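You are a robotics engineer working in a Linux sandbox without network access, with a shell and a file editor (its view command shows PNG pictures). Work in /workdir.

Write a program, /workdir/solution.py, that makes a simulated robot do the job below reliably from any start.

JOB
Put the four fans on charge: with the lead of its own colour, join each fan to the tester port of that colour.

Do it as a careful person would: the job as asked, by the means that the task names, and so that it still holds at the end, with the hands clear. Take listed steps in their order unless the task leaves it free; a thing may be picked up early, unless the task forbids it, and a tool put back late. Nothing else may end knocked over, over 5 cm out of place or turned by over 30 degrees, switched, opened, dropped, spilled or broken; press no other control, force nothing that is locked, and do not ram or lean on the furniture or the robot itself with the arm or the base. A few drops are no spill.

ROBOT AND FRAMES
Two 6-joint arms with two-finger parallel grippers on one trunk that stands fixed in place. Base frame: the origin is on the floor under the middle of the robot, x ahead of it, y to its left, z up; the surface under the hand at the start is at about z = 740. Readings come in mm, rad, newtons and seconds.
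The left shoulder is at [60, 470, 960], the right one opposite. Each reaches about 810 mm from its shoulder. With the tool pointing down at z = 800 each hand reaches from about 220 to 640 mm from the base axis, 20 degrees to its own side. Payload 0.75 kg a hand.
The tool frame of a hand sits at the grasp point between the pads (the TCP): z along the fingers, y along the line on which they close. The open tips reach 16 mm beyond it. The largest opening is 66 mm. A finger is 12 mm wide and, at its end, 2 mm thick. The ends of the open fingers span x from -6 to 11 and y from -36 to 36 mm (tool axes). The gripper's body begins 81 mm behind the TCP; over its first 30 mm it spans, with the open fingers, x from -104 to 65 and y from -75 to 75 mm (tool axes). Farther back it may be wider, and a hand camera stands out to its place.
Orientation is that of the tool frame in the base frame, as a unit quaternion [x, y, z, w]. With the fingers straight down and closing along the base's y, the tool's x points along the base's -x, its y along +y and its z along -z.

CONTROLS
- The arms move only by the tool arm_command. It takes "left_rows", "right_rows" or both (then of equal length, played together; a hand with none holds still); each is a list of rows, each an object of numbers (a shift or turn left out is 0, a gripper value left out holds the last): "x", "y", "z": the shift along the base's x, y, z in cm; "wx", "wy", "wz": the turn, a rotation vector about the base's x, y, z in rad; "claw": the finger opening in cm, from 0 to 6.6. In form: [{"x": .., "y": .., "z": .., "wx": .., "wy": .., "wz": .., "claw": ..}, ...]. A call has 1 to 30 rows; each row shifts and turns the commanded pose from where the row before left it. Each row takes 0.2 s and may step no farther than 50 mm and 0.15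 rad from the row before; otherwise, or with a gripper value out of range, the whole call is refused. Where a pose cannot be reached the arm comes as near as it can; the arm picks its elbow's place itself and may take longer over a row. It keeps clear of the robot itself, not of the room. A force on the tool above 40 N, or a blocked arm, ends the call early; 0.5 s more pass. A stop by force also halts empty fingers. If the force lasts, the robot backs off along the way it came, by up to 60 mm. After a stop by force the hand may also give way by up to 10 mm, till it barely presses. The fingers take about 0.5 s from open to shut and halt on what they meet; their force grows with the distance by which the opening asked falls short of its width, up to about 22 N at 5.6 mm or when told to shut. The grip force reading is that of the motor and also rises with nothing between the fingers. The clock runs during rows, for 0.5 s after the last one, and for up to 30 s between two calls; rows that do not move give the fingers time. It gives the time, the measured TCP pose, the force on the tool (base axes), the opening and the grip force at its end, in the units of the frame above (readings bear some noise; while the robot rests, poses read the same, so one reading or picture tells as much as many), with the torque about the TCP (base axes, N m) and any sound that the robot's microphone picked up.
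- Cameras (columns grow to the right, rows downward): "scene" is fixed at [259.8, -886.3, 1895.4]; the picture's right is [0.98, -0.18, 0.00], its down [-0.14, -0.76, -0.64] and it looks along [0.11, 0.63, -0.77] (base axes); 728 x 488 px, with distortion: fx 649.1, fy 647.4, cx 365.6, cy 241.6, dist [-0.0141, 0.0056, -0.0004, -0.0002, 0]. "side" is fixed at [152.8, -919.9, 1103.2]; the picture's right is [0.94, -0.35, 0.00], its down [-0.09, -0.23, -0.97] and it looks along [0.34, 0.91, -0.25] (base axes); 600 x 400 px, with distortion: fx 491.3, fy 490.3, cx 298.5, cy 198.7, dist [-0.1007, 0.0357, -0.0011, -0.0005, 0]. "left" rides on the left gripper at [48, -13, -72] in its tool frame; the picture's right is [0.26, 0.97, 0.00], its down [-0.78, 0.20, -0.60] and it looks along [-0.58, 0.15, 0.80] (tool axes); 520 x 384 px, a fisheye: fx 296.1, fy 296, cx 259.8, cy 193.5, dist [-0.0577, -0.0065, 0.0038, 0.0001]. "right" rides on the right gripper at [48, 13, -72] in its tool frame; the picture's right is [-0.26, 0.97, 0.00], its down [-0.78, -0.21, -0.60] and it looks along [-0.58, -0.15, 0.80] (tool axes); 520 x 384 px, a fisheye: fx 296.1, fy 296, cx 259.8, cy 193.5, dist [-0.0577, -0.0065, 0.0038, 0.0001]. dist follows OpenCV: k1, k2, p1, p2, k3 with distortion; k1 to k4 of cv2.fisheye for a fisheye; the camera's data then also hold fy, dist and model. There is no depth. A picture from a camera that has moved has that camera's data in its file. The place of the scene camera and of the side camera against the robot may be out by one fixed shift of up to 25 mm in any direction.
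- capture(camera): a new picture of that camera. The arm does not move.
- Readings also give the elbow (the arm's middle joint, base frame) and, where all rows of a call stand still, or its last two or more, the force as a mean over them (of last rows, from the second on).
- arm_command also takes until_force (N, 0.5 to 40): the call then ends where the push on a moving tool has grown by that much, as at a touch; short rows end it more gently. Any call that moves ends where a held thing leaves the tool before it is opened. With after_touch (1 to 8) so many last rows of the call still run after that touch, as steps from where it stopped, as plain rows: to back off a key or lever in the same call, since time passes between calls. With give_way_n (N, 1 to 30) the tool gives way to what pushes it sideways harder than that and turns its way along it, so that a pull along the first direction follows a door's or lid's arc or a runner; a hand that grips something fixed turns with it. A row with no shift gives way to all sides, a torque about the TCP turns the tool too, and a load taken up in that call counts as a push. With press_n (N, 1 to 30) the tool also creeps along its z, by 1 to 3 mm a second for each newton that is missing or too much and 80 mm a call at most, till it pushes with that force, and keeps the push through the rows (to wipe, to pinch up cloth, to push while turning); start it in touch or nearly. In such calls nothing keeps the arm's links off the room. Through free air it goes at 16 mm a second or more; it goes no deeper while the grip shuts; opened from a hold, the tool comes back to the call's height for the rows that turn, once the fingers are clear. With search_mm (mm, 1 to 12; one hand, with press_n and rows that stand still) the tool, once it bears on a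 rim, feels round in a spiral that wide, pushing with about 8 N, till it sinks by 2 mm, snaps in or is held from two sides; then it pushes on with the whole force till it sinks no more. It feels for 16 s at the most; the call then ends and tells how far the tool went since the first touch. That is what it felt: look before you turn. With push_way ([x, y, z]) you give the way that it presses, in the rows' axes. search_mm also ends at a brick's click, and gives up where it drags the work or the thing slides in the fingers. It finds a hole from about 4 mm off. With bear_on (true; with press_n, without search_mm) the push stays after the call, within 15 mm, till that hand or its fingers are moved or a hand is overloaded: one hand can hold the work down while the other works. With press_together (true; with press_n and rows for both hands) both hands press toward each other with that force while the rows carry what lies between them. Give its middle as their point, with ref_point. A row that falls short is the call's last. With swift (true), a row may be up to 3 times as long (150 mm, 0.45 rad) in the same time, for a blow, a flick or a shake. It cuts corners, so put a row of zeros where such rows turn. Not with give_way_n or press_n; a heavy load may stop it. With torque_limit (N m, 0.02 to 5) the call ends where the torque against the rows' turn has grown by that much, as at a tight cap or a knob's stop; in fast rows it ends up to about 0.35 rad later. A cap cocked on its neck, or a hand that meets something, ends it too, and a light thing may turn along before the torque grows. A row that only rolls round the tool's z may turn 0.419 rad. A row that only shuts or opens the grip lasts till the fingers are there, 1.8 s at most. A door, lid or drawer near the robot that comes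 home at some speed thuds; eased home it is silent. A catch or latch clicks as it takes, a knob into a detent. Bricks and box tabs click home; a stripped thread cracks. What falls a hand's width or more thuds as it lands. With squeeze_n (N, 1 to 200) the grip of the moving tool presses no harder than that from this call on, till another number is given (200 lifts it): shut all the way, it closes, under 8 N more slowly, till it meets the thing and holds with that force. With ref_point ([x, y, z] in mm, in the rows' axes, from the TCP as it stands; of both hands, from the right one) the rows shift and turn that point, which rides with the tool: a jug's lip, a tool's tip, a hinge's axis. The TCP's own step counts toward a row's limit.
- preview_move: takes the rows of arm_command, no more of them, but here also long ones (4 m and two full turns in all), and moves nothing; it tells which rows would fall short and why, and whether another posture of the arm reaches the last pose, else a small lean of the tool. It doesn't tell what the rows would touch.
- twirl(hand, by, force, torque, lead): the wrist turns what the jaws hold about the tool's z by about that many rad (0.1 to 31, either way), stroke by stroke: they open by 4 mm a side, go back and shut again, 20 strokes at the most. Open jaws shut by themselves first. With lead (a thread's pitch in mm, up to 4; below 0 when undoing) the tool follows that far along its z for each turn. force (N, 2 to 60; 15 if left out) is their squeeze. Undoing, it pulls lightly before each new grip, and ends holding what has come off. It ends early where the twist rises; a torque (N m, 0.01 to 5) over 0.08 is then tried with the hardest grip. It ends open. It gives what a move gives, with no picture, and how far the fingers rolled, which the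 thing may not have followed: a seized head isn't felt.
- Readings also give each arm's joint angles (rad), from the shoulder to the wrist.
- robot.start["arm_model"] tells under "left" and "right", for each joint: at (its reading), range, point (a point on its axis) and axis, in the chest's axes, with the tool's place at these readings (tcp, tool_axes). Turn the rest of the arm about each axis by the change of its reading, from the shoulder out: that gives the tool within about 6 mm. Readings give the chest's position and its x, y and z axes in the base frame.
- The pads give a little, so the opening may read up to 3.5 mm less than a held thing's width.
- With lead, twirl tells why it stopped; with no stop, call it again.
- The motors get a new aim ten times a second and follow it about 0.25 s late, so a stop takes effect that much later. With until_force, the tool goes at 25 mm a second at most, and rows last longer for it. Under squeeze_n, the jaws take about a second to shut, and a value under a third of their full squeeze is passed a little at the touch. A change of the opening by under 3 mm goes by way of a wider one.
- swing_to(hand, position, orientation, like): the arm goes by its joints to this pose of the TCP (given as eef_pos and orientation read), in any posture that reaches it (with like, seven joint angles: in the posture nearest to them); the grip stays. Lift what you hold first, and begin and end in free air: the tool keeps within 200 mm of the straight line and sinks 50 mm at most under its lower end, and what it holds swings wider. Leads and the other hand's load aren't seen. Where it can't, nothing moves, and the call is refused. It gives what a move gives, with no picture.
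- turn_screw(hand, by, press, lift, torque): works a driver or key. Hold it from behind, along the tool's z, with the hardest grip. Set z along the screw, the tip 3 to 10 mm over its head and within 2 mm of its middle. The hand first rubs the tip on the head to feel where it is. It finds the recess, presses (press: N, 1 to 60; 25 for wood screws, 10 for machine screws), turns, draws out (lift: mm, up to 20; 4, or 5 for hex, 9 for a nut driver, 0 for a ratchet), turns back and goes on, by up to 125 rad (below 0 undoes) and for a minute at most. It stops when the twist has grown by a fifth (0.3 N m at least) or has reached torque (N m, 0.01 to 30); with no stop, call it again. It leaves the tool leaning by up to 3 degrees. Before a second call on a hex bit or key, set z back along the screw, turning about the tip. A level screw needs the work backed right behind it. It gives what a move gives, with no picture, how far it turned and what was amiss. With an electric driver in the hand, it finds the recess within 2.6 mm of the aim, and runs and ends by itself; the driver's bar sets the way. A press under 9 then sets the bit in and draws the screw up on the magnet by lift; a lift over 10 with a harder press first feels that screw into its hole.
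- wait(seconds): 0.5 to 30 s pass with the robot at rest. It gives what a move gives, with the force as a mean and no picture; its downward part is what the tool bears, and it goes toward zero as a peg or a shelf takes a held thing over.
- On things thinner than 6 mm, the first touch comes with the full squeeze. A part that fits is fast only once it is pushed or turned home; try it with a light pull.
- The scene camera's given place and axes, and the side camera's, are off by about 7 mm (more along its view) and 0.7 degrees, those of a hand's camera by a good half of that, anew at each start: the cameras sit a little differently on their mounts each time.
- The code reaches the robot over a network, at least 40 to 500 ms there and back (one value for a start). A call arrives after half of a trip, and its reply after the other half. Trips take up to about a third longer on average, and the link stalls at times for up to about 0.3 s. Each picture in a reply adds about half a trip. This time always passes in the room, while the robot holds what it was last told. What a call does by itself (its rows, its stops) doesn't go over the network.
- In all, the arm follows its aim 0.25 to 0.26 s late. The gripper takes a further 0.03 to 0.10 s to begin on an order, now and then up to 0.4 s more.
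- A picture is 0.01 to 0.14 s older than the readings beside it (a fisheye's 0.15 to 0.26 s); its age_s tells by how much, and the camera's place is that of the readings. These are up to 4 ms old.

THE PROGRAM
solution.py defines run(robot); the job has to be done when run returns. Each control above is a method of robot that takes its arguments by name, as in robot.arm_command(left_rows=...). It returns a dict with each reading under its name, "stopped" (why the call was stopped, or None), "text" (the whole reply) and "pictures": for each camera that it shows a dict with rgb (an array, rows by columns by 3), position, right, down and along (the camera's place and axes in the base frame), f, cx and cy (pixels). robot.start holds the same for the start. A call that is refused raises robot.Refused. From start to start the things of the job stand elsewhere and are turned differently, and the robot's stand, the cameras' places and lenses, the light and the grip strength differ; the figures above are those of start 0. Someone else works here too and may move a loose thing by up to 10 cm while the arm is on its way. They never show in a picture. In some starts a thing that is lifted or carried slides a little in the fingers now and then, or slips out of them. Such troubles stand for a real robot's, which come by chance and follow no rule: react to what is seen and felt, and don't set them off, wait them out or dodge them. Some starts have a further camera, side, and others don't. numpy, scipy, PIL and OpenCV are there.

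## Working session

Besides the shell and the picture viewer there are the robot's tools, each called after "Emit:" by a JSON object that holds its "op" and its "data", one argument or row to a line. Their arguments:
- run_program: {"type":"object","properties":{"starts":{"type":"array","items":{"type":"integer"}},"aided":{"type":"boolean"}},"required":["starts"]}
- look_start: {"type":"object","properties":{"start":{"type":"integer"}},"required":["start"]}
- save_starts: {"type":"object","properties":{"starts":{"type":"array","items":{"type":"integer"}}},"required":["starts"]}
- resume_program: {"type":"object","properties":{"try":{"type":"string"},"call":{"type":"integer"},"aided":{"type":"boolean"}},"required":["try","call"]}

Start 0 reads:
clock: 0.0
left_eef_pos: [396.2, 197.2, 990.9]
left_orientation: [0.0, 1.0, 0.004, -0.004]
left_ft_force: [0.4, -0.6, 0.8]
left_wrist_torque: [-0.01, 0.01, 0.02]
left_width: 66.2
left_finger_force: 0.1
left_joint angles: [0.682, 0.272, 0.0, 1.438, 0.0, 1.442, 0.681]
left_elbow: [169.0, 382.8, 1230.6]
right_eef_pos: [326.3, -136.8, 990.9]
right_orientation: [-0.001, 1.0, -0.005, -0.004]
right_ft_force: [0.3, 0.7, -0.6]
right_wrist_torque: [0.03, -0.01, -0.02]
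right_width: 66.2
right_finger_force: 0.1
right_joint angles: [0.897, 0.251, 0.0, 1.47, 0.0, 1.433, 0.894]
right_elbow: [143.3, -368.0, 1235.7]
chest position: [-0.0, 0.1, 959.9]
chest axes: [[1.0, 0.0004, 0.0], [-0.0004, 1.0, 0.0], [0.0, 0.0, 1.0]]
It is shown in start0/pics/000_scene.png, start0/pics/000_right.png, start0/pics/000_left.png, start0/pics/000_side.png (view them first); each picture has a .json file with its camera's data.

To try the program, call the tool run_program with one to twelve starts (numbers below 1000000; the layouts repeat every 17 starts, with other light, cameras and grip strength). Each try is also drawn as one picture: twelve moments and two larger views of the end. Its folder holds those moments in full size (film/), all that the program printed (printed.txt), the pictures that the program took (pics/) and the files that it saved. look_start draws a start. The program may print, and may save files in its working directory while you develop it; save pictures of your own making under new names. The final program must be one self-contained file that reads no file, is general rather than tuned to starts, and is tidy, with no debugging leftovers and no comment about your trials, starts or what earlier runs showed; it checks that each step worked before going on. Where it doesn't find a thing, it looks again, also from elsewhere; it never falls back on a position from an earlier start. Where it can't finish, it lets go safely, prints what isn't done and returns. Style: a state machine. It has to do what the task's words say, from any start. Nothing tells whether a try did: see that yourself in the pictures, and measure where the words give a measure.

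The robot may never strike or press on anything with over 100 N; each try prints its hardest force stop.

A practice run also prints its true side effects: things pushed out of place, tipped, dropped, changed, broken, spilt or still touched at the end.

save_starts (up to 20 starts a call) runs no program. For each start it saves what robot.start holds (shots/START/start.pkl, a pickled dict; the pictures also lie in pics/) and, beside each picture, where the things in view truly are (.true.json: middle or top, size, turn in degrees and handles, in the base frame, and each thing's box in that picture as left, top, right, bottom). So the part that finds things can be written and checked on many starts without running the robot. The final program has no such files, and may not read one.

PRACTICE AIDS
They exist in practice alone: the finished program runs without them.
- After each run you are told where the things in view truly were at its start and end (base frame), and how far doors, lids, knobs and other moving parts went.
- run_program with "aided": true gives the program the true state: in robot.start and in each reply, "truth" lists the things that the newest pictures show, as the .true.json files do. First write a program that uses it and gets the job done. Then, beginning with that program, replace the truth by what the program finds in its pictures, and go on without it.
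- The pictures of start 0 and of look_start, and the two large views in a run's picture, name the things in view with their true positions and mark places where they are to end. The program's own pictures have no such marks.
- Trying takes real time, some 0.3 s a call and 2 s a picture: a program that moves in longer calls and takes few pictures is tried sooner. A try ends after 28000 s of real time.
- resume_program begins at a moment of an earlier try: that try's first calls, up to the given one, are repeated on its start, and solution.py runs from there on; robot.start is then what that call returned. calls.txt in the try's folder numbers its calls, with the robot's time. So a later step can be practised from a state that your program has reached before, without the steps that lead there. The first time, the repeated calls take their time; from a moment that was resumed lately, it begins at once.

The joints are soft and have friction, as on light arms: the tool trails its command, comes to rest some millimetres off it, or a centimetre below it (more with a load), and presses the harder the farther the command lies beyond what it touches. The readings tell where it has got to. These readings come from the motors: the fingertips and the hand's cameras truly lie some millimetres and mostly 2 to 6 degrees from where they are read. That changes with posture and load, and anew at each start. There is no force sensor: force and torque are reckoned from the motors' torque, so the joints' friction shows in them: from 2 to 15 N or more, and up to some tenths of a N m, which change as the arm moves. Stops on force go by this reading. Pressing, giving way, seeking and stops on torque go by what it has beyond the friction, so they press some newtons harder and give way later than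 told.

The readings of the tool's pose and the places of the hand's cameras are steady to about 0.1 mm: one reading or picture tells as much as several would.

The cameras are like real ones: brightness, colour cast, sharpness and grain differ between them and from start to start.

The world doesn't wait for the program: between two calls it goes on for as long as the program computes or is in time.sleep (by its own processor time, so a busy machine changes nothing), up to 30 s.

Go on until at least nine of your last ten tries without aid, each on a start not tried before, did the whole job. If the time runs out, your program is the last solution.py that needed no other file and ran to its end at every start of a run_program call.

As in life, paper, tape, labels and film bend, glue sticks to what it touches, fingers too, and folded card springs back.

```bash
cd /workdir; ls -laR . | head -50; cat start0/pics/*.json; nproc; free -g; python3 -c "import cv2, scipy, numpy; print(cv2.__version__, scipy.__version__, numpy.__version__)"; pip list 2>/dev/null
```

```text
.:
total 16
drwxr-xr-x  4 agent agent 4096 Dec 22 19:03 .
drwxr-xr-x 22 root  root  4096 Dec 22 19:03 ..
drwxr-xr-x  2 agent agent 4096 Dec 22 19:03 pics
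drwxr-xr-x  3 agent agent 4096 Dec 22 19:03 start0

./pics:
total 8
drwxr-xr-x 2 agent agent 4096 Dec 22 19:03 .
drwxr-xr-x 4 agent agent 4096 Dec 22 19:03 ..

./start0:
total 12
drwxr-xr-x 3 agent agent 4096 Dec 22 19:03 .
drwxr-xr-x 4 agent agent 4096 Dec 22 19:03 ..
drwxr-xr-x 2 agent agent 4096 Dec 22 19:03 pics

./start0/pics:
total 1264
drwxr-xr-x 2 agent agent   4096 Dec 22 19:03 .
drwxr-xr-x 3 agent agent   4096 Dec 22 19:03 ..
-rw-r--r-- 1 agent agent    270 Jan  1  1970 000_left.json
-rw-r--r-- 1 agent agent 274882 Jan  1  1970 000_left.png
-rw-r--r-- 1 agent agent    276 Jan  1  1970 000_right.json
-rw-r--r-- 1 agent agent 263555 Jan  1  1970 000_right.png
-rw-r--r-- 1 agent agent    277 Jan  1  1970 000_scene.json
-rw-r--r-- 1 agent agent 428110 Jan  1  1970 000_scene.png
-rw-r--r-- 1 agent agent    277 Jan  1  1970 000_side.json
-rw-r--r-- 1 agent agent 292368 Jan  1  1970 000_side.png
{"position": [349.3, 183.8, 1063.2], "right": [-0.2552, 0.9668, 0.0087], "down": [0.78, 0.2005, 0.5928], "along": [0.5714, 0.158, -0.8054], "f": 296.1, "cx": 259.8, "cy": 193.5, "fy": 296.0, "dist": [-0.0577, -0.0065, 0.0038, 0.0001], "model": "fisheye", "age_s": 0.184}{"position": [278.6, -123.0, 1064.0], "right": [0.2547, 0.9669, -0.0116], "down": [0.7798, -0.1983, 0.5938], "along": [0.5718, -0.1603, -0.8046], "f": 296.1, "cx": 259.8, "cy": 193.5, "fy": 296.0, "dist": [-0.0577, -0.0065, 0.0038, 0.0001], "model": "fisheye", "age_s": 0.235}{"position": [259.8, -886.3, 1895.4], "right": [0.9837, -0.1796, 0.0], "down": [-0.1381, -0.7563, -0.6395], "along": [0.1149, 0.6291, -0.7688], "f": 649.1, "cx": 365.6, "cy": 241.6, "fy": 647.4, "dist": [-0.0141, 0.0056, -0.0004, -0.0002, 0], "model": "radial", "age_s": 0.035}{"position": [152.8, -919.9, 1103.2], "right": [0.9358, -0.3525, 0.0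], "down": [-0.0875, -0.2322, -0.9687], "along": [0.3414, 0.9066, -0.2481], "f": 491.3, "cx": 298.5, "cy": 198.7, "fy": 490.3, "dist": [-0.1007, 0.0357, -0.0011, -0.0005, 0], "model": "radial", "age_s": 0.042}2
               total        used        free      shared  buff/cache   available
Mem:               3           0           3           0           0           3
Swap:              0           0           0
4.12.0 1.16.1 2.3.5
```

View /workdir/start0/pics/000_scene.png

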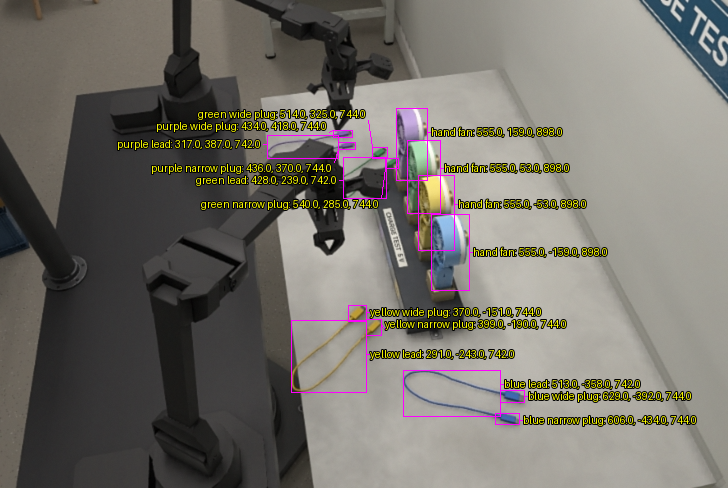

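View /workdir/start0/pics/000_right.png

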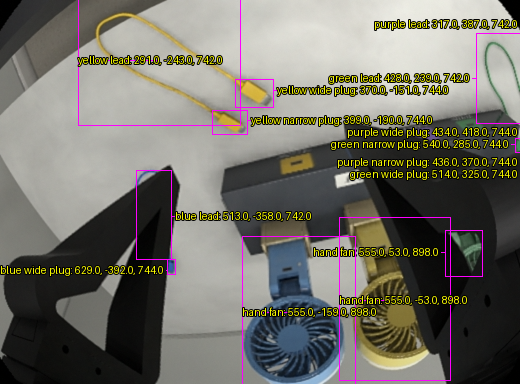

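View /workdir/start0/pics/000_left.png

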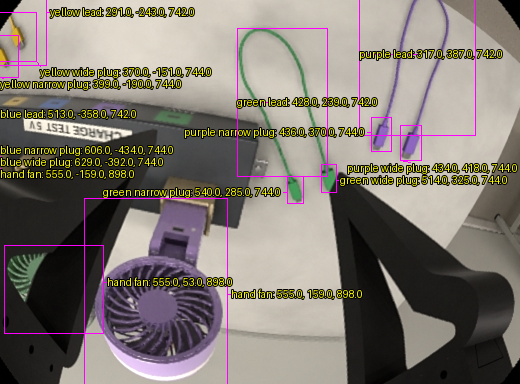

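View /workdir/start0/pics/000_side.png

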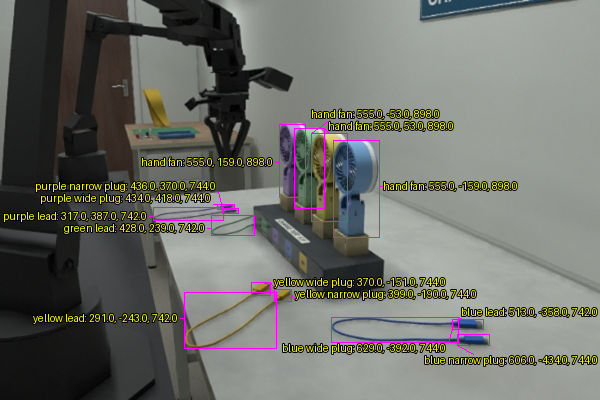

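Emit:
{"op": "save_starts", "data": {
  "starts": [0,1,2,3,4,5,6,7,8,9,10,11,12,13,14,15,16]
}}

```text
shots/0: start.pkl, pics/000_scene.true.json, pics/000_right.true.json, pics/000_left.true.json, pics/000_side.true.json
shots/1: start.pkl, pics/000_scene.true.json, pics/000_right.true.json, pics/000_left.true.json, pics/000_side.true.json
shots/2: start.pkl, pics/000_scene.true.json, pics/000_right.true.json, pics/000_left.true.json, pics/000_side.true.json
shots/3: start.pkl, pics/000_scene.true.json, pics/000_right.true.json, pics/000_left.true.json, pics/000_side.true.json
shots/4: start.pkl, pics/000_scene.true.json, pics/000_right.true.json, pics/000_left.true.json, pics/000_side.true.json
shots/5: start.pkl, pics/000_scene.true.json, pics/000_right.true.json, pics/000_left.true.json, pics/000_side.true.json
shots/6: start.pkl, pics/000_scene.true.json, pics/000_right.true.json, pics/000_left.true.json, pics/000_side.true.json
shots/7: start.pkl, pics/000_scene.true.json, pics/000_right.true.json, pics/000_left.true.json, pics/000_side.true.json
shots/8: start.pkl, pics/000_scene.true.json, pics/000_right.true.json, pics/000_left.true.json, pics/000_side.true.json
shots/9: start.pkl, pics/000_scene.true.json, pics/000_right.true.json, pics/000_left.true.json, pics/000_side.true.json
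shots/10: start.pkl, pics/000_scene.true.json, pics/000_right.true.json, pics/000_left.true.json, pics/000_side.true.json
shots/11: start.pkl, pics/000_scene.true.json, pics/000_right.true.json, pics/000_left.true.json, pics/000_side.true.json
shots/12: start.pkl, pics/000_scene.true.json, pics/000_right.true.json, pics/000_left.true.json, pics/000_side.true.json
shots/13: start.pkl, pics/000_scene.true.json, pics/000_right.true.json, pics/000_left.true.json, pics/000_side.true.json
shots/14: start.pkl, pics/000_scene.true.json, pics/000_right.true.json, pics/000_left.true.json, pics/000_side.true.json
shots/15: start.pkl, pics/000_scene.true.json, pics/000_right.true.json, pics/000_left.true.json, pics/000_side.true.json
shots/16: start.pkl, pics/000_scene.true.json, pics/000_right.true.json, pics/000_left.true.json, pics/000_side.true.json
```

```bash
cd /workdir; ls -R shots | head -40; cat shots/0/pics/*scene.true.json; python3 -c "
import pickle
d=pickle.load(open('shots/0/start.pkl','rb'))
for k,v in d.items():
    if k!='pictures': print(k,':',v)
"
```

```text
shots:
0
1
10
11
12
13
14
15
16
2
3
4
5
6
7
8
9

shots/0:
pics
start.pkl

shots/0/pics:
000_left.json
000_left.png
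000_left.true.json
000_right.json
000_right.png
000_right.true.json
000_scene.json
000_scene.png
000_scene.true.json
000_side.json
000_side.png
000_side.true.json

shots/1:
pics
start.pkl
{"time_s": 0.0, "things": [{"name": "purple lead", "centre": [317.0, 387.0, 742.0], "corners": [[241.0, 400.0, 742.0], [237.0, 367.0, 742.0], [416.0, 369.0, 744.0], [413.0, 417.0, 744.0]], "top_z": 744.0, "box": [267, 135, 338, 158]}, {"name": "purple wide plug", "centre": [434.0, 418.0, 744.0], "size": [16.0, 9.0, 47.0], "yaw": -86.0, "tilt": 90, "foot_top_z": [740.0, 749.0], "box": [333, 130, 352, 137]}, {"name": "purple narrow plug", "centre": [436.0, 370.0, 744.0], "size": [13.0, 8.0, 44.0], "yaw": -86.0, "tilt": 90, "foot_top_z": [740.0, 748.0], "box": [338, 142, 355, 149]}, {"name": "green lead", "centre": [428.0, 239.0, 742.0], "corners": [[353.0, 206.0, 742.0], [372.0, 181.0, 742.0], [523.0, 274.0, 744.0], [496.0, 314.0, 744.0]], "top_z": 744.0, "box": [343, 157, 386, 198]}, {"name": "green wide plug", "centre": [514.0, 325.0, 744.0], "size": [16.0, 9.0, 47.0], "yaw": -56.0, "tilt": 90, "foot_top_z": [740.0, 749.0], "box": [372, 147, 387, 158]}, {"name": "green narrow plug", "centre": [540.0, 285.0, 744.0], "size": [13.0, 8.0, 44.0], "yaw": -56.0, "tilt": 90, "foot_top_z": [740.0, 748.0], "box": [385, 158, 398, 168]}, {"name": "yellow lead", "centre": [291.0, -243.0, 742.0], "corners": [[220.0, -275.0, 742.0], [236.0, -304.0, 742.0], [383.0, -202.0, 744.0], [353.0, -164.0, 744.0]], "top_z": 744.0, "box": [291, 320, 366, 392]}, {"name": "yellow wide plug", "centre": [370.0, -151.0, 744.0], "size": [16.0, 9.0, 47.0], "yaw": -52.0, "tilt": 90, "foot_top_z": [740.0, 749.0], "box": [348, 305, 366, 321]}, {"name": "yellow narrow plug", "centre": [399.0, -190.0, 744.0], "size": [13.0,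 8.0, 44.0], "yaw": -52.0, "tilt": 90, "foot_top_z": [740.0, 748.0], "box": [366, 319, 381, 335]}, {"name": "blue lead", "centre": [513.0, -358.0, 742.0], "corners": [[435.0, -333.0, 742.0], [588.0, -425.0, 744.0], [610.0, -382.0, 744.0], [451.0, -307.0, 742.0]], "top_z": 744.0, "box": [403, 370, 500, 416]}, {"name": "blue wide plug", "centre": [629.0, -392.0, 744.0], "size": [16.0, 9.0, 47.0], "yaw": -118.0, "tilt": 90, "foot_top_z": [740.0, 749.0], "box": [500, 390, 524, 402]}, {"name": "blue narrow plug", "centre": [606.0, -434.0, 744.0], "size": [13.0, 8.0, 44.0], "yaw": -118.0, "tilt": 90, "foot_top_z": [740.0, 748.0], "box": [495, 413, 519, 424]}, {"name": "hand fan", "centre": [555.0, 159.0, 898.0], "size": [96.0, 56.0, 206.0], "yaw": -90.0, "tilt": 0, "foot_top_z": [795.0, 1001.0], "box": [396, 108, 427, 180]}, {"name": "hand fan", "centre": [555.0, 53.0, 898.0], "size": [96.0, 56.0, 206.0], "yaw": -90.0, "tilt": 0, "foot_top_z": [795.0, 1002.0], "box": [407, 140, 440, 213]}, {"name": "hand fan", "centre": [555.0, -159.0, 898.0], "size": [96.0, 56.0, 206.0], "yaw": -90.0, "tilt": 0, "foot_top_z": [795.0, 1001.0], "box": [431, 214, 469, 290]}, {"name": "hand fan", "centre": [555.0, -53.0, 898.0], "size": [96.0, 56.0, 206.0], "yaw": -90.0, "tilt": 0, "foot_top_z": [795.0, 1002.0], "box": [418, 175, 454, 250]}]}stopped : None
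text : clock: 0.0
left_eef_pos: [396.2, 197.2, 990.9]
left_orientation: [0.0, 1.0, 0.004, -0.004]
left_ft_force: [0.4, -0.6, 0.8]
left_wrist_torque: [-0.01, 0.01, 0.02]
left_width: 66.2
left_finger_force: 0.1
left_joint angles: [0.682, 0.272, 0.0, 1.438, 0.0, 1.442, 0.681]
left_elbow: [169.0, 382.8, 1230.6]
right_eef_pos: [326.3, -136.8, 990.9]
right_orientation: [-0.001, 1.0, -0.005, -0.004]
right_ft_force: [0.3, 0.7, -0.6]
right_wrist_torque: [0.03, -0.01, -0.02]
right_width: 66.2
right_finger_force: 0.1
right_joint angles: [0.897, 0.251, 0.0, 1.47, 0.0, 1.433, 0.894]
right_elbow: [143.3, -368.0, 1235.7]
chest position: [-0.0, 0.1, 959.9]
chest axes: [[1.0, 0.0004, 0.0], [-0.0004, 1.0, 0.0], [0.0, 0.0, 1.0]]
clock : 0.0
left_eef_pos : [396.2, 197.2, 990.9]
left_orientation : [0.0, 1.0, 0.004, -0.004]
left_ft_force : [0.4, -0.6, 0.8]
left_wrist_torque : [-0.01, 0.01, 0.02]
left_width : 66.2
left_finger_force : 0.1
left_joint angles : [0.682, 0.272, 0.0, 1.438, 0.0, 1.442, 0.681]
left_elbow : [169.0, 382.8, 1230.6]
right_eef_pos : [326.3, -136.8, 990.9]
right_orientation : [-0.001, 1.0, -0.005, -0.004]
right_ft_force : [0.3, 0.7, -0.6]
right_wrist_torque : [0.03, -0.01, -0.02]
right_width : 66.2
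right_finger_force : 0.1
right_joint angles : [0.897, 0.251, 0.0, 1.47, 0.0, 1.433, 0.894]
right_elbow : [143.3, -368.0, 1235.7]
chest position : [-0.0, 0.1, 959.9]
chest axes : [[1.0, 0.0004, 0.0], [-0.0004, 1.0, 0.0], [0.0, 0.0, 1.0]]
arm_model : {'left': {'at': [0.6819, 0.27297, 0.0, 1.4385, 0.00017, 1.44147, 0.67998], 'range': [[-3.05433, 3.05433], [-1.81514, 1.22173], [0.0, 0.0], [0.03491, 3.10669], [-3.05433, 3.05433], [-1.8326, 2.19911], [-3.05433, 3.05433]], 'point': [[60.0, 470.0, -48.0], [60.0, 470.0, 0.0], [60.0, 470.0, 0.0], [167.3, 382.9, 272.8], [321.1, 258.1, 244.8], [398.0, 195.7, 230.8], [397.0, 196.4, 126.0]], 'axis': [[0.0, 0.0, -1.0], [0.6302, 0.7764, 0.0], [0.0, 0.0, 0.0], [0.6302, 0.7764, 0.0], [-0.7688, 0.624, 0.1402], [0.6302, 0.7764, -0.0002], [0.0089, -0.007, 0.9999]], 'slides': [False, False, False, False, False, False, False], 'tcp': [396.2, 197.1, 31.0], 'tool_axes': [[-1.0, 0.001, 0.0082], [0.001, 1.0, 0.007], [-0.0082, 0.007, -0.9999]]}, 'right': {'at': [0.89623, 0.25168, 0.0, 1.46992, 0.00035, 1.43344, 0.89431], 'range': [[-3.05433, 3.05433], [-1.81514, 1.22173], [0.0, 0.0], [0.03491, 3.10669], [-3.05433, 3.05433], [-1.8326, 2.19911], [-3.05433, 3.05433]], 'point': [[60.0, -470.0, -48.0], [60.0, -470.0, 0.0], [60.0, -470.0, 0.0], [142.7, -366.6, 275.7], [266.2, -212.2, 245.7], [327.9, -135.0, 230.6], [327.0, -136.0, 125.9]], 'axis': [[0.0, 0.0, 1.0], [-0.781, 0.6245, 0.0], [0.0, 0.0, 0.0], [-0.781, 0.6245, 0.0], [0.6174, 0.7721, -0.1503], [-0.781, 0.6246, 0.0003], [-0.0086, -0.0103, -0.9999]], 'slides': [False, False, False, False, False, False, False], 'tcp': [326.3, -137.0, 30.9], 'tool_axes': [[-1.0, -0.0011, 0.0079], [-0.0012, 0.9999, -0.0103], [-0.0078, -0.0103, -0.9999]]}}
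```

```bash
cd /workdir; cat > tools_montage.py <<'E'
import cv2, numpy as np, sys
def montage(files, out, cols=3, scale=1.0, labels=None):
    ims=[cv2.imread(f) if isinstance(f,str) else f for f in files]
    ims=[i if i is not None else np.zeros((10,10,3),np.uint8) for i in ims]
    if scale!=1: ims=[cv2.resize(i,None,fx=scale,fy=scale,interpolation=cv2.INTER_CUBIC if scale>1 else cv2.INTER_AREA) for i in ims]
    h=max(i.shape[0] for i in ims); w=max(i.shape[1] for i in ims)
    rows=(len(ims)+cols-1)//cols
    M=np.zeros((rows*h,cols*w,3),np.uint8)
    for k,i in enumerate(ims):
        r,c=divmod(k,cols); M[r*h:r*h+i.shape[0],c*w:c*w+i.shape[1]]=i
        t=labels[k] if labels else (files[k][-30:] if isinstance(files[k],str) else str(k))
        cv2.putText(M,t,(c*w+3,r*h+14),cv2.FONT_HERSHEY_SIMPLEX,0.45,(0,0,255),1)
    cv2.imwrite(out,M)
if __name__=='__main__':
    montage(sys.argv[4:],sys.argv[1],int(sys.argv[2]),float(sys.argv[3]))
E
mkdir -p v; python3 tools_montage.py v/m1.png 3 1 shots/{0,1,2,3,4,5,6,7,8}/pics/000_scene.png; python3 tools_montage.py v/m2.png 3 1 shots/{9,10,11,12,13,14,15,16}/pics/000_scene.png
python3 - <<'E'
import json,glob,pickle
for s in range(17):
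    T={}
    for f in glob.glob(f'shots/{s}/pics/*.true.json'):
        for t in json.load(open(f))['things']:
            T[(t['name'],tuple(t['centre']))]=t
    d=pickle.load(open(f'shots/{s}/start.pkl','rb'))
    print('---',s,d['left_eef_pos'],d['right_eef_pos'],d['chest position'],list(d['pictures']),d['pictures']['scene']['position'])
    for k,t in sorted(T.items()):
        if 'lead' in t['name']: continue
        print('  ',t['name'],t['centre'],t.get('size'),t.get('yaw'),t.get('tilt'))
E
```

```text
--- 0 [396.2, 197.2, 990.9] [326.3, -136.8, 990.9] [-0.0, 0.1, 959.9] ['scene', 'right', 'left', 'side'] [ 259.8 -886.3 1895.4]
   blue narrow plug [606.0, -434.0, 744.0] [13.0, 8.0, 44.0] -118.0 90
   blue wide plug [629.0, -392.0, 744.0] [16.0, 9.0, 47.0] -118.0 90
   green narrow plug [540.0, 285.0, 744.0] [13.0, 8.0, 44.0] -56.0 90
   green wide plug [514.0, 325.0, 744.0] [16.0, 9.0, 47.0] -56.0 90
   hand fan [555.0, -159.0, 898.0] [96.0, 56.0, 206.0] -90.0 0
   hand fan [555.0, -53.0, 898.0] [96.0, 56.0, 206.0] -90.0 0
   hand fan [555.0, 53.0, 898.0] [96.0, 56.0, 206.0] -90.0 0
   hand fan [555.0, 159.0, 898.0] [96.0, 56.0, 206.0] -90.0 0
   purple narrow plug [436.0, 370.0, 744.0] [13.0, 8.0, 44.0] -86.0 90
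   purple wide plug [434.0, 418.0, 744.0] [16.0, 9.0, 47.0] -86.0 90
   yellow narrow plug [399.0, -190.0, 744.0] [13.0, 8.0, 44.0] -52.0 90
   yellow wide plug [370.0, -151.0, 744.0] [16.0, 9.0, 47.0] -52.0 90
--- 1 [365.9, 203.1, 1025.9] [260.5, -127.4, 1076.6] [0.1, -0.0, 960.1] ['scene', 'right', 'left', 'side'] [  57.3  875.4 1105.8]
   blue narrow plug [571.0, -357.0, 744.0] [13.0, 8.0, 44.0] -63.0 90
   blue wide plug [551.0, -314.0, 744.0] [16.0, 9.0, 47.0] -63.0 90
   green narrow plug [632.0, 193.0, 744.0] [13.0, 8.0, 44.0] -52.0 90
   green wide plug [608.0, 231.0, 744.0] [16.0, 9.0, 47.0] -47.0 90
   hand fan [555.0, -109.0, 898.0] [96.0, 56.0, 206.0] -90.0 0
   hand fan [555.0, -3.0, 898.0] [96.0, 56.0, 206.0] -90.0 0
   hand fan [555.0, 103.0, 898.0] [96.0, 56.0, 206.0] -90.0 0
   hand fan [555.0, 209.0, 898.0] [96.0, 56.0, 206.0] -90.0 0
   purple narrow plug [395.0, 411.0, 744.0] [13.0, 8.0, 44.0] -92.0 90
   purple wide plug [398.0, 459.0, 744.0] [16.0, 9.0, 47.0] -92.0 90
   yellow narrow plug [370.0, -152.0, 744.0] [13.0, 8.0, 44.0] -109.0 90
   yellow wide plug [387.0, -107.0, 744.0] [16.0, 9.0, 47.0] -109.0 90
--- 2 [316.4, 159.9, 1079.0] [280.7, -73.0, 1066.8] [0.0, -0.0, 960.1] ['scene', 'right', 'left', 'side'] [ 406.1 -784.2 1930.4]
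   blue narrow plug [583.0, -379.0, 744.0] [13.0, 8.0, 44.0] -51.0 90
   blue wide plug [554.0, -341.0, 744.0] [16.0, 9.0, 47.0] -51.0 90
   green narrow plug [612.0, 251.0, 744.0] [13.0, 8.0, 44.0] -115.0 90
   green wide plug [634.0, 294.0, 744.0] [16.0, 9.0, 47.0] -115.0 90
   hand fan [555.0, -109.0, 898.0] [96.0, 56.0, 206.0] -90.0 0
   hand fan [555.0, -3.0, 898.0] [96.0, 56.0, 206.0] -90.0 0
   hand fan [555.0, 103.0, 898.0] [96.0, 56.0, 206.0] -90.0 0
   hand fan [555.0, 209.0, 898.0] [96.0, 56.0, 206.0] -90.0 0
   purple narrow plug [443.0, 446.0, 744.0] [13.0, 8.0, 44.0] -53.0 90
   purple wide plug [415.0, 485.0, 744.0] [16.0, 9.0, 47.0] -53.0 90
   yellow narrow plug [435.0, -206.0, 744.0] [13.0, 8.0, 44.0] -75.0 90
   yellow wide plug [424.0, -159.0, 744.0] [16.0, 9.0, 47.0] -75.0 90
--- 3 [356.7, 218.8, 1020.6] [272.9, -97.9, 1064.9] [0.1, -0.0, 960.1] ['scene', 'right', 'left', 'side'] [ 360.  -854.2 1852.8]
   blue narrow plug [535.0, -381.0, 744.0] [13.0, 8.0, 44.0] -128.0 90
   blue wide plug [565.0, -343.0, 744.0] [16.0, 9.0, 47.0] -125.0 90
   green narrow plug [611.0, 216.0, 744.0] [13.0, 8.0, 44.0] -114.0 90
   green wide plug [631.0, 260.0, 744.0] [16.0, 9.0, 47.0] -114.0 90
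   hand fan [555.0, -109.0, 898.0] [96.0, 56.0, 206.0] -90.0 0
   hand fan [555.0, -3.0, 898.0] [96.0, 56.0, 206.0] -90.0 0
   hand fan [555.0, 103.0, 898.0] [96.0, 56.0, 206.0] -90.0 0
   hand fan [555.0, 209.0, 898.0] [96.0, 56.0, 206.0] -90.0 0
   purple narrow plug [489.0, 451.0, 744.0] [13.0, 8.0, 44.0] -122.0 90
   purple wide plug [515.0, 491.0, 744.0] [16.0, 9.0, 47.0] -122.0 90
   yellow narrow plug [493.0, -212.0, 744.0] [13.0, 8.0, 44.0] -102.0 90
   yellow wide plug [502.0, -198.0, 744.0] [16.0, 9.0, 47.0] -103.0 90
--- 4 [309.9, 172.3, 1066.8] [342.8, -88.0, 1026.9] [0.1, -0.0, 960.1] ['scene', 'right', 'left', 'side'] [  80.7  921.5 1092.6]
   blue narrow plug [490.0, -365.0, 744.0] [13.0, 8.0, 44.0] -64.0 90
   blue wide plug [470.0, -321.0, 744.0] [16.0, 9.0, 47.0] -64.0 90
   green narrow plug [618.0, 323.0, 744.0] [13.0, 8.0, 44.0] -82.0 90
   green wide plug [612.0, 371.0, 744.0] [16.0, 9.0, 47.0] -82.0 90
   hand fan [555.0, -109.0, 898.0] [96.0, 56.0, 206.0] -90.0 0
   hand fan [555.0, -3.0, 898.0] [96.0, 56.0, 206.0] -90.0 0
   hand fan [555.0, 103.0, 898.0] [96.0, 56.0, 206.0] -90.0 0
   hand fan [555.0, 209.0, 898.0] [96.0, 56.0, 206.0] -90.0 0
   purple narrow plug [607.0, 426.0, 744.0] [13.0, 8.0, 44.0] -86.0 90
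   purple wide plug [605.0, 474.0, 744.0] [16.0, 9.0, 47.0] -86.0 90
   yellow narrow plug [413.0, -256.0, 744.0] [13.0, 8.0, 44.0] -120.0 90
   yellow wide plug [438.0, -215.0, 744.0] [16.0, 9.0, 47.0] -120.0 90
--- 5 [338.2, 107.6, 1047.8] [334.7, -114.2, 990.5] [0.1, 0.0, 960.0] ['scene', 'right', 'left', 'side'] [ 448.1 -780.7 1929.4]
   blue narrow plug [555.0, -398.0, 744.0] [13.0, 8.0, 44.0] -67.0 90
   blue wide plug [537.0, -353.0, 744.0] [16.0, 9.0, 47.0] -67.0 90
   green narrow plug [401.0, 123.0, 744.0] [13.0, 8.0, 44.0] -87.0 90
   green wide plug [400.0, 171.0, 744.0] [16.0, 9.0, 47.0] -87.0 90
   hand fan [555.0, -159.0, 898.0] [96.0, 56.0, 206.0] -90.0 0
   hand fan [555.0, -53.0, 898.0] [96.0, 56.0, 206.0] -90.0 0
   hand fan [555.0, 53.0, 898.0] [96.0, 56.0, 206.0] -90.0 0
   hand fan [555.0, 159.0, 898.0] [96.0, 56.0, 206.0] -90.0 0
   purple narrow plug [406.0, 288.0, 744.0] [13.0, 8.0, 44.0] -96.0 90
   purple wide plug [413.0, 336.0, 744.0] [16.0, 9.0, 47.0] -96.0 90
   yellow narrow plug [599.0, -268.0, 744.0] [13.0, 8.0, 44.0] -116.0 90
   yellow wide plug [621.0, -225.0, 744.0] [16.0, 9.0, 47.0] -116.0 90
--- 6 [446.6, 332.5, 1044.6] [342.5, -89.2, 990.6] [0.1, 0.1, 960.0] ['scene', 'right', 'left', 'side'] [  61.3  885.3 1121.4]
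   blue narrow plug [452.0, -365.0, 744.0] [13.0, 8.0, 44.0] -90.0 90
   blue wide plug [453.0, -317.0, 744.0] [16.0, 9.0, 47.0] -90.0 90
   green narrow plug [417.0, 323.0, 744.0] [13.0, 8.0, 44.0] -77.0 90
   green wide plug [407.0, 370.0, 744.0] [16.0, 9.0, 47.0] -77.0 90
   hand fan [455.0, -109.0, 898.0] [96.0, 56.0, 206.0] -90.0 0
   hand fan [455.0, -3.0, 898.0] [96.0, 56.0, 206.0] -90.0 0
   hand fan [455.0, 103.0, 898.0] [96.0, 56.0, 206.0] -90.0 0
   hand fan [455.0, 209.0, 898.0] [96.0, 56.0, 206.0] -90.0 0
   purple narrow plug [525.0, 368.0, 744.0] [13.0, 8.0, 44.0] -72.0 90
   purple wide plug [511.0, 414.0, 744.0] [16.0, 9.0, 47.0] -72.0 90
   yellow narrow plug [389.0, -249.0, 744.0] [13.0, 8.0, 44.0] -65.0 90
   yellow wide plug [370.0, -205.0, 744.0] [16.0, 9.0, 47.0] -64.0 90
--- 7 [305.4, 285.6, 1110.1] [289.3, 5.5, 989.0] [-0.1, -0.1, 960.1] ['scene', 'right', 'left', 'side'] [  13.6  913.9 1379.2]
   blue narrow plug [533.0, -185.0, 744.0] [13.0, 8.0, 44.0] -95.0 90
   blue wide plug [538.0, -137.0, 744.0] [16.0, 9.0, 47.0] -95.0 90
   green narrow plug [535.0, 456.0, 744.0] [13.0, 8.0, 44.0] -94.0 90
   green wide plug [540.0, 504.0, 744.0] [16.0, 9.0, 47.0] -94.0 90
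   hand fan [505.0, -9.0, 898.0] [96.0, 56.0, 206.0] -90.0 0
   hand fan [505.0, 97.0, 898.0] [96.0, 56.0, 206.0] -90.0 0
   hand fan [505.0, 203.0, 898.0] [96.0, 56.0, 206.0] -90.0 0
   hand fan [505.0, 309.0, 898.0] [96.0, 56.0, 206.0] -90.0 0
   purple narrow plug [422.0, 521.0, 744.0] [13.0, 8.0, 44.0] -124.0 90
   purple wide plug [450.0, 560.0, 744.0] [16.0, 9.0, 47.0] -124.0 90
   yellow narrow plug [394.0, -137.0, 745.0] [13.0, 8.0, 44.0] -60.0 88
   yellow wide plug [371.0, -95.0, 744.0] [16.0, 9.0, 47.0] -60.0 90
--- 8 [329.1, 132.3, 1053.0] [330.6, -127.1, 1050.4] [0.1, -0.0, 960.0] ['scene', 'right', 'left', 'side'] [ 424.7 -219.9 1833.8]
   blue narrow plug [443.0, -439.0, 744.0] [13.0, 8.0, 44.0] -110.0 90
   blue wide plug [461.0, -394.0, 744.0] [16.0, 9.0, 47.0] -110.0 90
   green narrow plug [405.0, 162.0, 744.0] [13.0, 8.0, 44.0] -122.0 90
   green wide plug [431.0, 202.0, 744.0] [16.0, 9.0, 47.0] -122.0 90
   hand fan [555.0, -159.0, 898.0] [96.0, 56.0, 206.0] -90.0 0
   hand fan [555.0, -53.0, 898.0] [96.0, 56.0, 206.0] -90.0 0
   hand fan [555.0, 53.0, 898.0] [96.0, 56.0, 206.0] -90.0 0
   hand fan [555.0, 159.0, 898.0] [96.0, 56.0, 206.0] -90.0 0
   purple narrow plug [582.0, 355.0, 744.0] [13.0, 8.0, 44.0] -63.0 90
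   purple wide plug [561.0, 398.0, 744.0] [16.0, 9.0, 47.0] -63.0 90
   yellow narrow plug [587.0, -333.0, 744.0] [13.0, 8.0, 44.0] -100.0 90
   yellow wide plug [596.0, -286.0, 744.0] [16.0, 9.0, 47.0] -100.0 90
--- 9 [422.6, 284.2, 1020.9] [286.2, -46.4, 1040.3] [0.2, -0.0, 960.0] ['scene', 'right', 'left', 'side'] [   8.7  934.3 1079.2]
   blue narrow plug [413.0, -335.0, 744.0] [13.0, 8.0, 44.0] -53.0 90
   blue wide plug [385.0, -296.0, 744.0] [16.0, 9.0, 47.0] -53.0 90
   green narrow plug [400.0, 227.0, 744.0] [13.0, 8.0, 44.0] -100.0 90
   green wide plug [410.0, 274.0, 744.0] [16.0, 9.0, 47.0] -100.0 90
   hand fan [555.0, -59.0, 898.0] [96.0, 56.0, 206.0] -90.0 0
   hand fan [555.0, 47.0, 898.0] [96.0, 56.0, 206.0] -90.0 0
   hand fan [555.0, 153.0, 898.0] [96.0, 56.0, 206.0] -90.0 0
   hand fan [555.0, 259.0, 898.0] [96.0, 56.0, 206.0] -90.0 0
   purple narrow plug [559.0, 465.0, 744.0] [13.0, 8.0, 44.0] -104.0 90
   purple wide plug [571.0, 512.0, 744.0] [16.0, 9.0, 47.0] -104.0 90
   yellow narrow plug [479.0, -197.0, 744.0] [13.0, 8.0, 44.0] -74.0 90
   yellow wide plug [467.0, -151.0, 744.0] [16.0, 9.0, 47.0] -74.0 90
--- 10 [333.2, 119.6, 1050.4] [329.4, -129.3, 991.5] [0.2, 0.2, 959.8] ['scene', 'right', 'left', 'side'] [ 550.5 1325.4 1952.8]
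   blue narrow plug [492.0, -430.0, 744.0] [13.0, 8.0, 44.0] -77.0 90
   blue wide plug [482.0, -383.0, 744.0] [16.0, 9.0, 47.0] -77.0 90
   green narrow plug [392.0, 234.0, 744.0] [13.0, 8.0, 44.0] -91.0 90
   green wide plug [394.0, 282.0, 744.0] [16.0, 9.0, 47.0] -91.0 90
   hand fan [555.0, -159.0, 898.0] [96.0, 56.0, 206.0] -90.0 0
   hand fan [555.0, -53.0, 898.0] [96.0, 56.0, 206.0] -90.0 0
   hand fan [555.0, 53.0, 898.0] [96.0, 56.0, 206.0] -90.0 0
   hand fan [555.0, 159.0, 898.0] [96.0, 56.0, 206.0] -90.0 0
   purple narrow plug [542.0, 394.0, 744.0] [13.0, 8.0, 44.0] -78.0 90
   purple wide plug [533.0, 441.0, 744.0] [16.0, 9.0, 47.0] -78.0 90
   yellow narrow plug [604.0, -314.0, 744.0] [13.0, 8.0, 44.0] -70.0 90
   yellow wide plug [589.0, -269.0, 744.0] [16.0, 9.0, 47.0] -70.0 90
--- 11 [325.6, 300.9, 1052.3] [351.0, -42.0, 989.3] [-0.1, -0.1, 960.0] ['scene', 'right', 'left', 'side'] [ 444.4   65.7 1851.8]
   blue narrow plug [568.0, -264.0, 744.0] [13.0, 8.0, 44.0] -76.0 90
   blue wide plug [558.0, -217.0, 744.0] [16.0, 9.0, 47.0] -76.0 90
   green narrow plug [395.0, 234.0, 744.0] [13.0, 8.0, 44.0] -94.0 90
   green wide plug [400.0, 282.0, 744.0] [16.0, 9.0, 47.0] -94.0 90
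   hand fan [555.0, -59.0, 898.0] [96.0, 56.0, 206.0] -90.0 0
   hand fan [555.0, 47.0, 898.0] [96.0, 56.0, 206.0] -90.0 0
   hand fan [555.0, 153.0, 898.0] [96.0, 56.0, 206.0] -90.0 0
   hand fan [555.0, 259.0, 898.0] [96.0, 56.0, 206.0] -90.0 0
   purple narrow plug [504.0, 476.0, 744.0] [13.0, 8.0, 44.0] -110.0 90
   purple wide plug [522.0, 521.0, 744.0] [16.0, 9.0, 47.0] -110.0 90
   yellow narrow plug [404.0, -116.0, 744.0] [13.0, 8.0, 44.0] -72.0 90
   yellow wide plug [390.0, -70.0, 744.0] [16.0, 9.0, 47.0] -72.0 90
--- 12 [299.1, 191.0, 1113.5] [351.0, -42.2, 989.3] [-0.1, -0.0, 960.1] ['scene', 'right', 'left', 'side'] [ 389.9 1238.6 2150. ]
   blue narrow plug [627.0, -246.0, 744.0] [13.0, 8.0, 44.0] -70.0 90
   blue wide plug [612.0, -201.0, 744.0] [16.0, 9.0, 47.0] -70.0 90
   green narrow plug [404.0, 328.0, 744.0] [13.0, 8.0, 44.0] -110.0 90
   green wide plug [422.0, 373.0, 744.0] [16.0, 9.0, 47.0] -110.0 90
   hand fan [555.0, -59.0, 898.0] [96.0, 56.0, 206.0] -90.0 0
   hand fan [555.0, 47.0, 898.0] [96.0, 56.0, 206.0] -90.0 0
   hand fan [555.0, 153.0, 898.0] [96.0, 56.0, 206.0] -90.0 0
   hand fan [555.0, 259.0, 898.0] [96.0, 56.0, 206.0] -90.0 0
   purple narrow plug [518.0, 456.0, 744.0] [13.0, 8.0, 44.0] -76.0 90
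   purple wide plug [508.0, 503.0, 744.0] [16.0, 9.0, 47.0] -76.0 90
   yellow narrow plug [474.0, -182.0, 744.0] [13.0, 8.0, 44.0] -62.0 90
   yellow wide plug [452.0, -139.0, 744.0] [16.0, 9.0, 47.0] -62.0 90
--- 13 [335.0, 114.2, 989.8] [322.3, -147.9, 1061.2] [-0.1, 0.1, 960.2] ['scene', 'right', 'left', 'side'] [ 386.6  639.9 1612.6]
   blue narrow plug [421.0, -440.0, 744.0] [13.0, 8.0, 44.0] -128.0 90
   blue wide plug [452.0, -403.0, 744.0] [16.0, 9.0, 47.0] -128.0 90
   green narrow plug [632.0, 237.0, 744.0] [13.0, 8.0, 44.0] -74.0 90
   green wide plug [620.0, 284.0, 744.0] [16.0, 9.0, 47.0] -74.0 90
   hand fan [555.0, -159.0, 898.0] [96.0, 56.0, 206.0] -90.0 0
   hand fan [555.0, -53.0, 898.0] [96.0, 56.0, 206.0] -90.0 0
   hand fan [555.0, 53.0, 898.0] [96.0, 56.0, 206.0] -90.0 0
   hand fan [555.0, 159.0, 898.0] [96.0, 56.0, 206.0] -90.0 0
   purple narrow plug [578.0, 393.0, 744.0] [13.0, 8.0, 44.0] -58.0 90
   purple wide plug [554.0, 434.0, 744.0] [16.0, 9.0, 47.0] -58.0 90
   yellow narrow plug [521.0, -317.0, 744.0] [13.0, 8.0, 44.0] -129.0 90
   yellow wide plug [553.0, -280.0, 744.0] [16.0, 9.0, 47.0] -129.0 90
--- 14 [334.1, 118.1, 1035.8] [321.5, -148.0, 1015.3] [0.0, 0.1, 959.9] ['scene', 'right', 'left', 'side'] [ 347.1 -920.  1836.7]
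   blue narrow plug [450.0, -461.0, 744.0] [13.0, 8.0, 44.0] -80.0 90
   blue wide plug [443.0, -414.0, 744.0] [16.0, 9.0, 47.0] -80.0 90
   green narrow plug [426.0, 173.0, 744.0] [13.0, 8.0, 44.0] -110.0 90
   green wide plug [444.0, 218.0, 744.0] [16.0, 9.0, 47.0] -110.0 90
   hand fan [555.0, -209.0, 898.0] [96.0, 56.0, 206.0] -90.0 0
   hand fan [555.0, -103.0, 898.0] [96.0, 56.0, 206.0] -90.0 0
   hand fan [555.0, 3.0, 898.0] [96.0, 56.0, 206.0] -90.0 0
   hand fan [555.0, 109.0, 898.0] [96.0, 56.0, 206.0] -90.0 0
   purple narrow plug [594.0, 287.0, 744.0] [13.0, 8.0, 44.0] -127.0 90
   purple wide plug [624.0, 325.0, 744.0] [16.0, 9.0, 47.0] -127.0 90
   yellow narrow plug [564.0, -341.0, 744.0] [13.0, 8.0, 44.0] -125.0 90
   yellow wide plug [592.0, -302.0, 744.0] [16.0, 9.0, 47.0] -125.0 90
--- 15 [441.8, 406.5, 1029.6] [283.6, -61.1, 1068.0] [0.1, -0.1, 960.0] ['scene', 'right', 'left', 'side'] [ 204.8  952.2 1101.4]
   blue narrow plug [574.0, -315.0, 745.0] [13.0, 8.0, 44.0] -98.0 88
   blue wide plug [587.0, -265.0, 745.0] [16.0, 9.0, 47.0] -105.0 88
   green narrow plug [381.0, 369.0, 744.0] [13.0, 8.0, 44.0] -111.0 90
   green wide plug [399.0, 413.0, 744.0] [16.0, 9.0, 47.0] -111.0 90
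   hand fan [555.0, -59.0, 898.0] [96.0, 56.0, 206.0] -90.0 0
   hand fan [555.0, 47.0, 898.0] [96.0, 56.0, 206.0] -90.0 0
   hand fan [555.0, 153.0, 898.0] [96.0, 56.0, 206.0] -90.0 0
   hand fan [555.0, 259.0, 898.0] [96.0, 56.0, 206.0] -90.0 0
   purple narrow plug [588.0, 385.0, 744.0] [13.0, 8.0, 44.0] -125.0 90
   purple wide plug [617.0, 423.0, 744.0] [16.0, 9.0, 47.0] -125.0 90
   yellow narrow plug [601.0, -219.0, 744.0] [13.0, 8.0, 44.0] -54.0 90
   yellow wide plug [574.0, -179.0, 744.0] [16.0, 9.0, 47.0] -55.0 90
--- 16 [334.4, 117.5, 990.6] [314.7, -162.7, 1103.8] [0.1, 0.1, 960.0] ['scene', 'right', 'left', 'side'] [ 370.2 -680.4 1522.9]
   blue narrow plug [619.0, -337.0, 744.0] [13.0, 8.0, 44.0] -52.0 90
   blue wide plug [591.0, -299.0, 744.0] [16.0, 9.0, 47.0] -52.0 90
   green narrow plug [420.0, 264.0, 744.0] [13.0, 8.0, 44.0] -64.0 90
   green wide plug [400.0, 307.0, 744.0] [16.0, 9.0, 47.0] -64.0 90
   hand fan [555.0, -159.0, 898.0] [96.0, 56.0, 206.0] -90.0 0
   hand fan [555.0, -53.0, 898.0] [96.0, 56.0, 206.0] -90.0 0
   hand fan [555.0, 53.0, 898.0] [96.0, 56.0, 206.0] -90.0 0
   hand fan [555.0, 159.0, 898.0] [96.0, 56.0, 206.0] -90.0 0
   purple narrow plug [546.0, 402.0, 744.0] [13.0, 8.0, 44.0] -92.0 90
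   purple wide plug [549.0, 450.0, 744.0] [16.0, 9.0, 47.0] -92.0 90
   yellow narrow plug [415.0, -288.0, 744.0] [13.0, 8.0, 44.0] -110.0 90
   yellow wide plug [432.0, -243.0, 744.0] [16.0, 9.0, 47.0] -110.0 90
```

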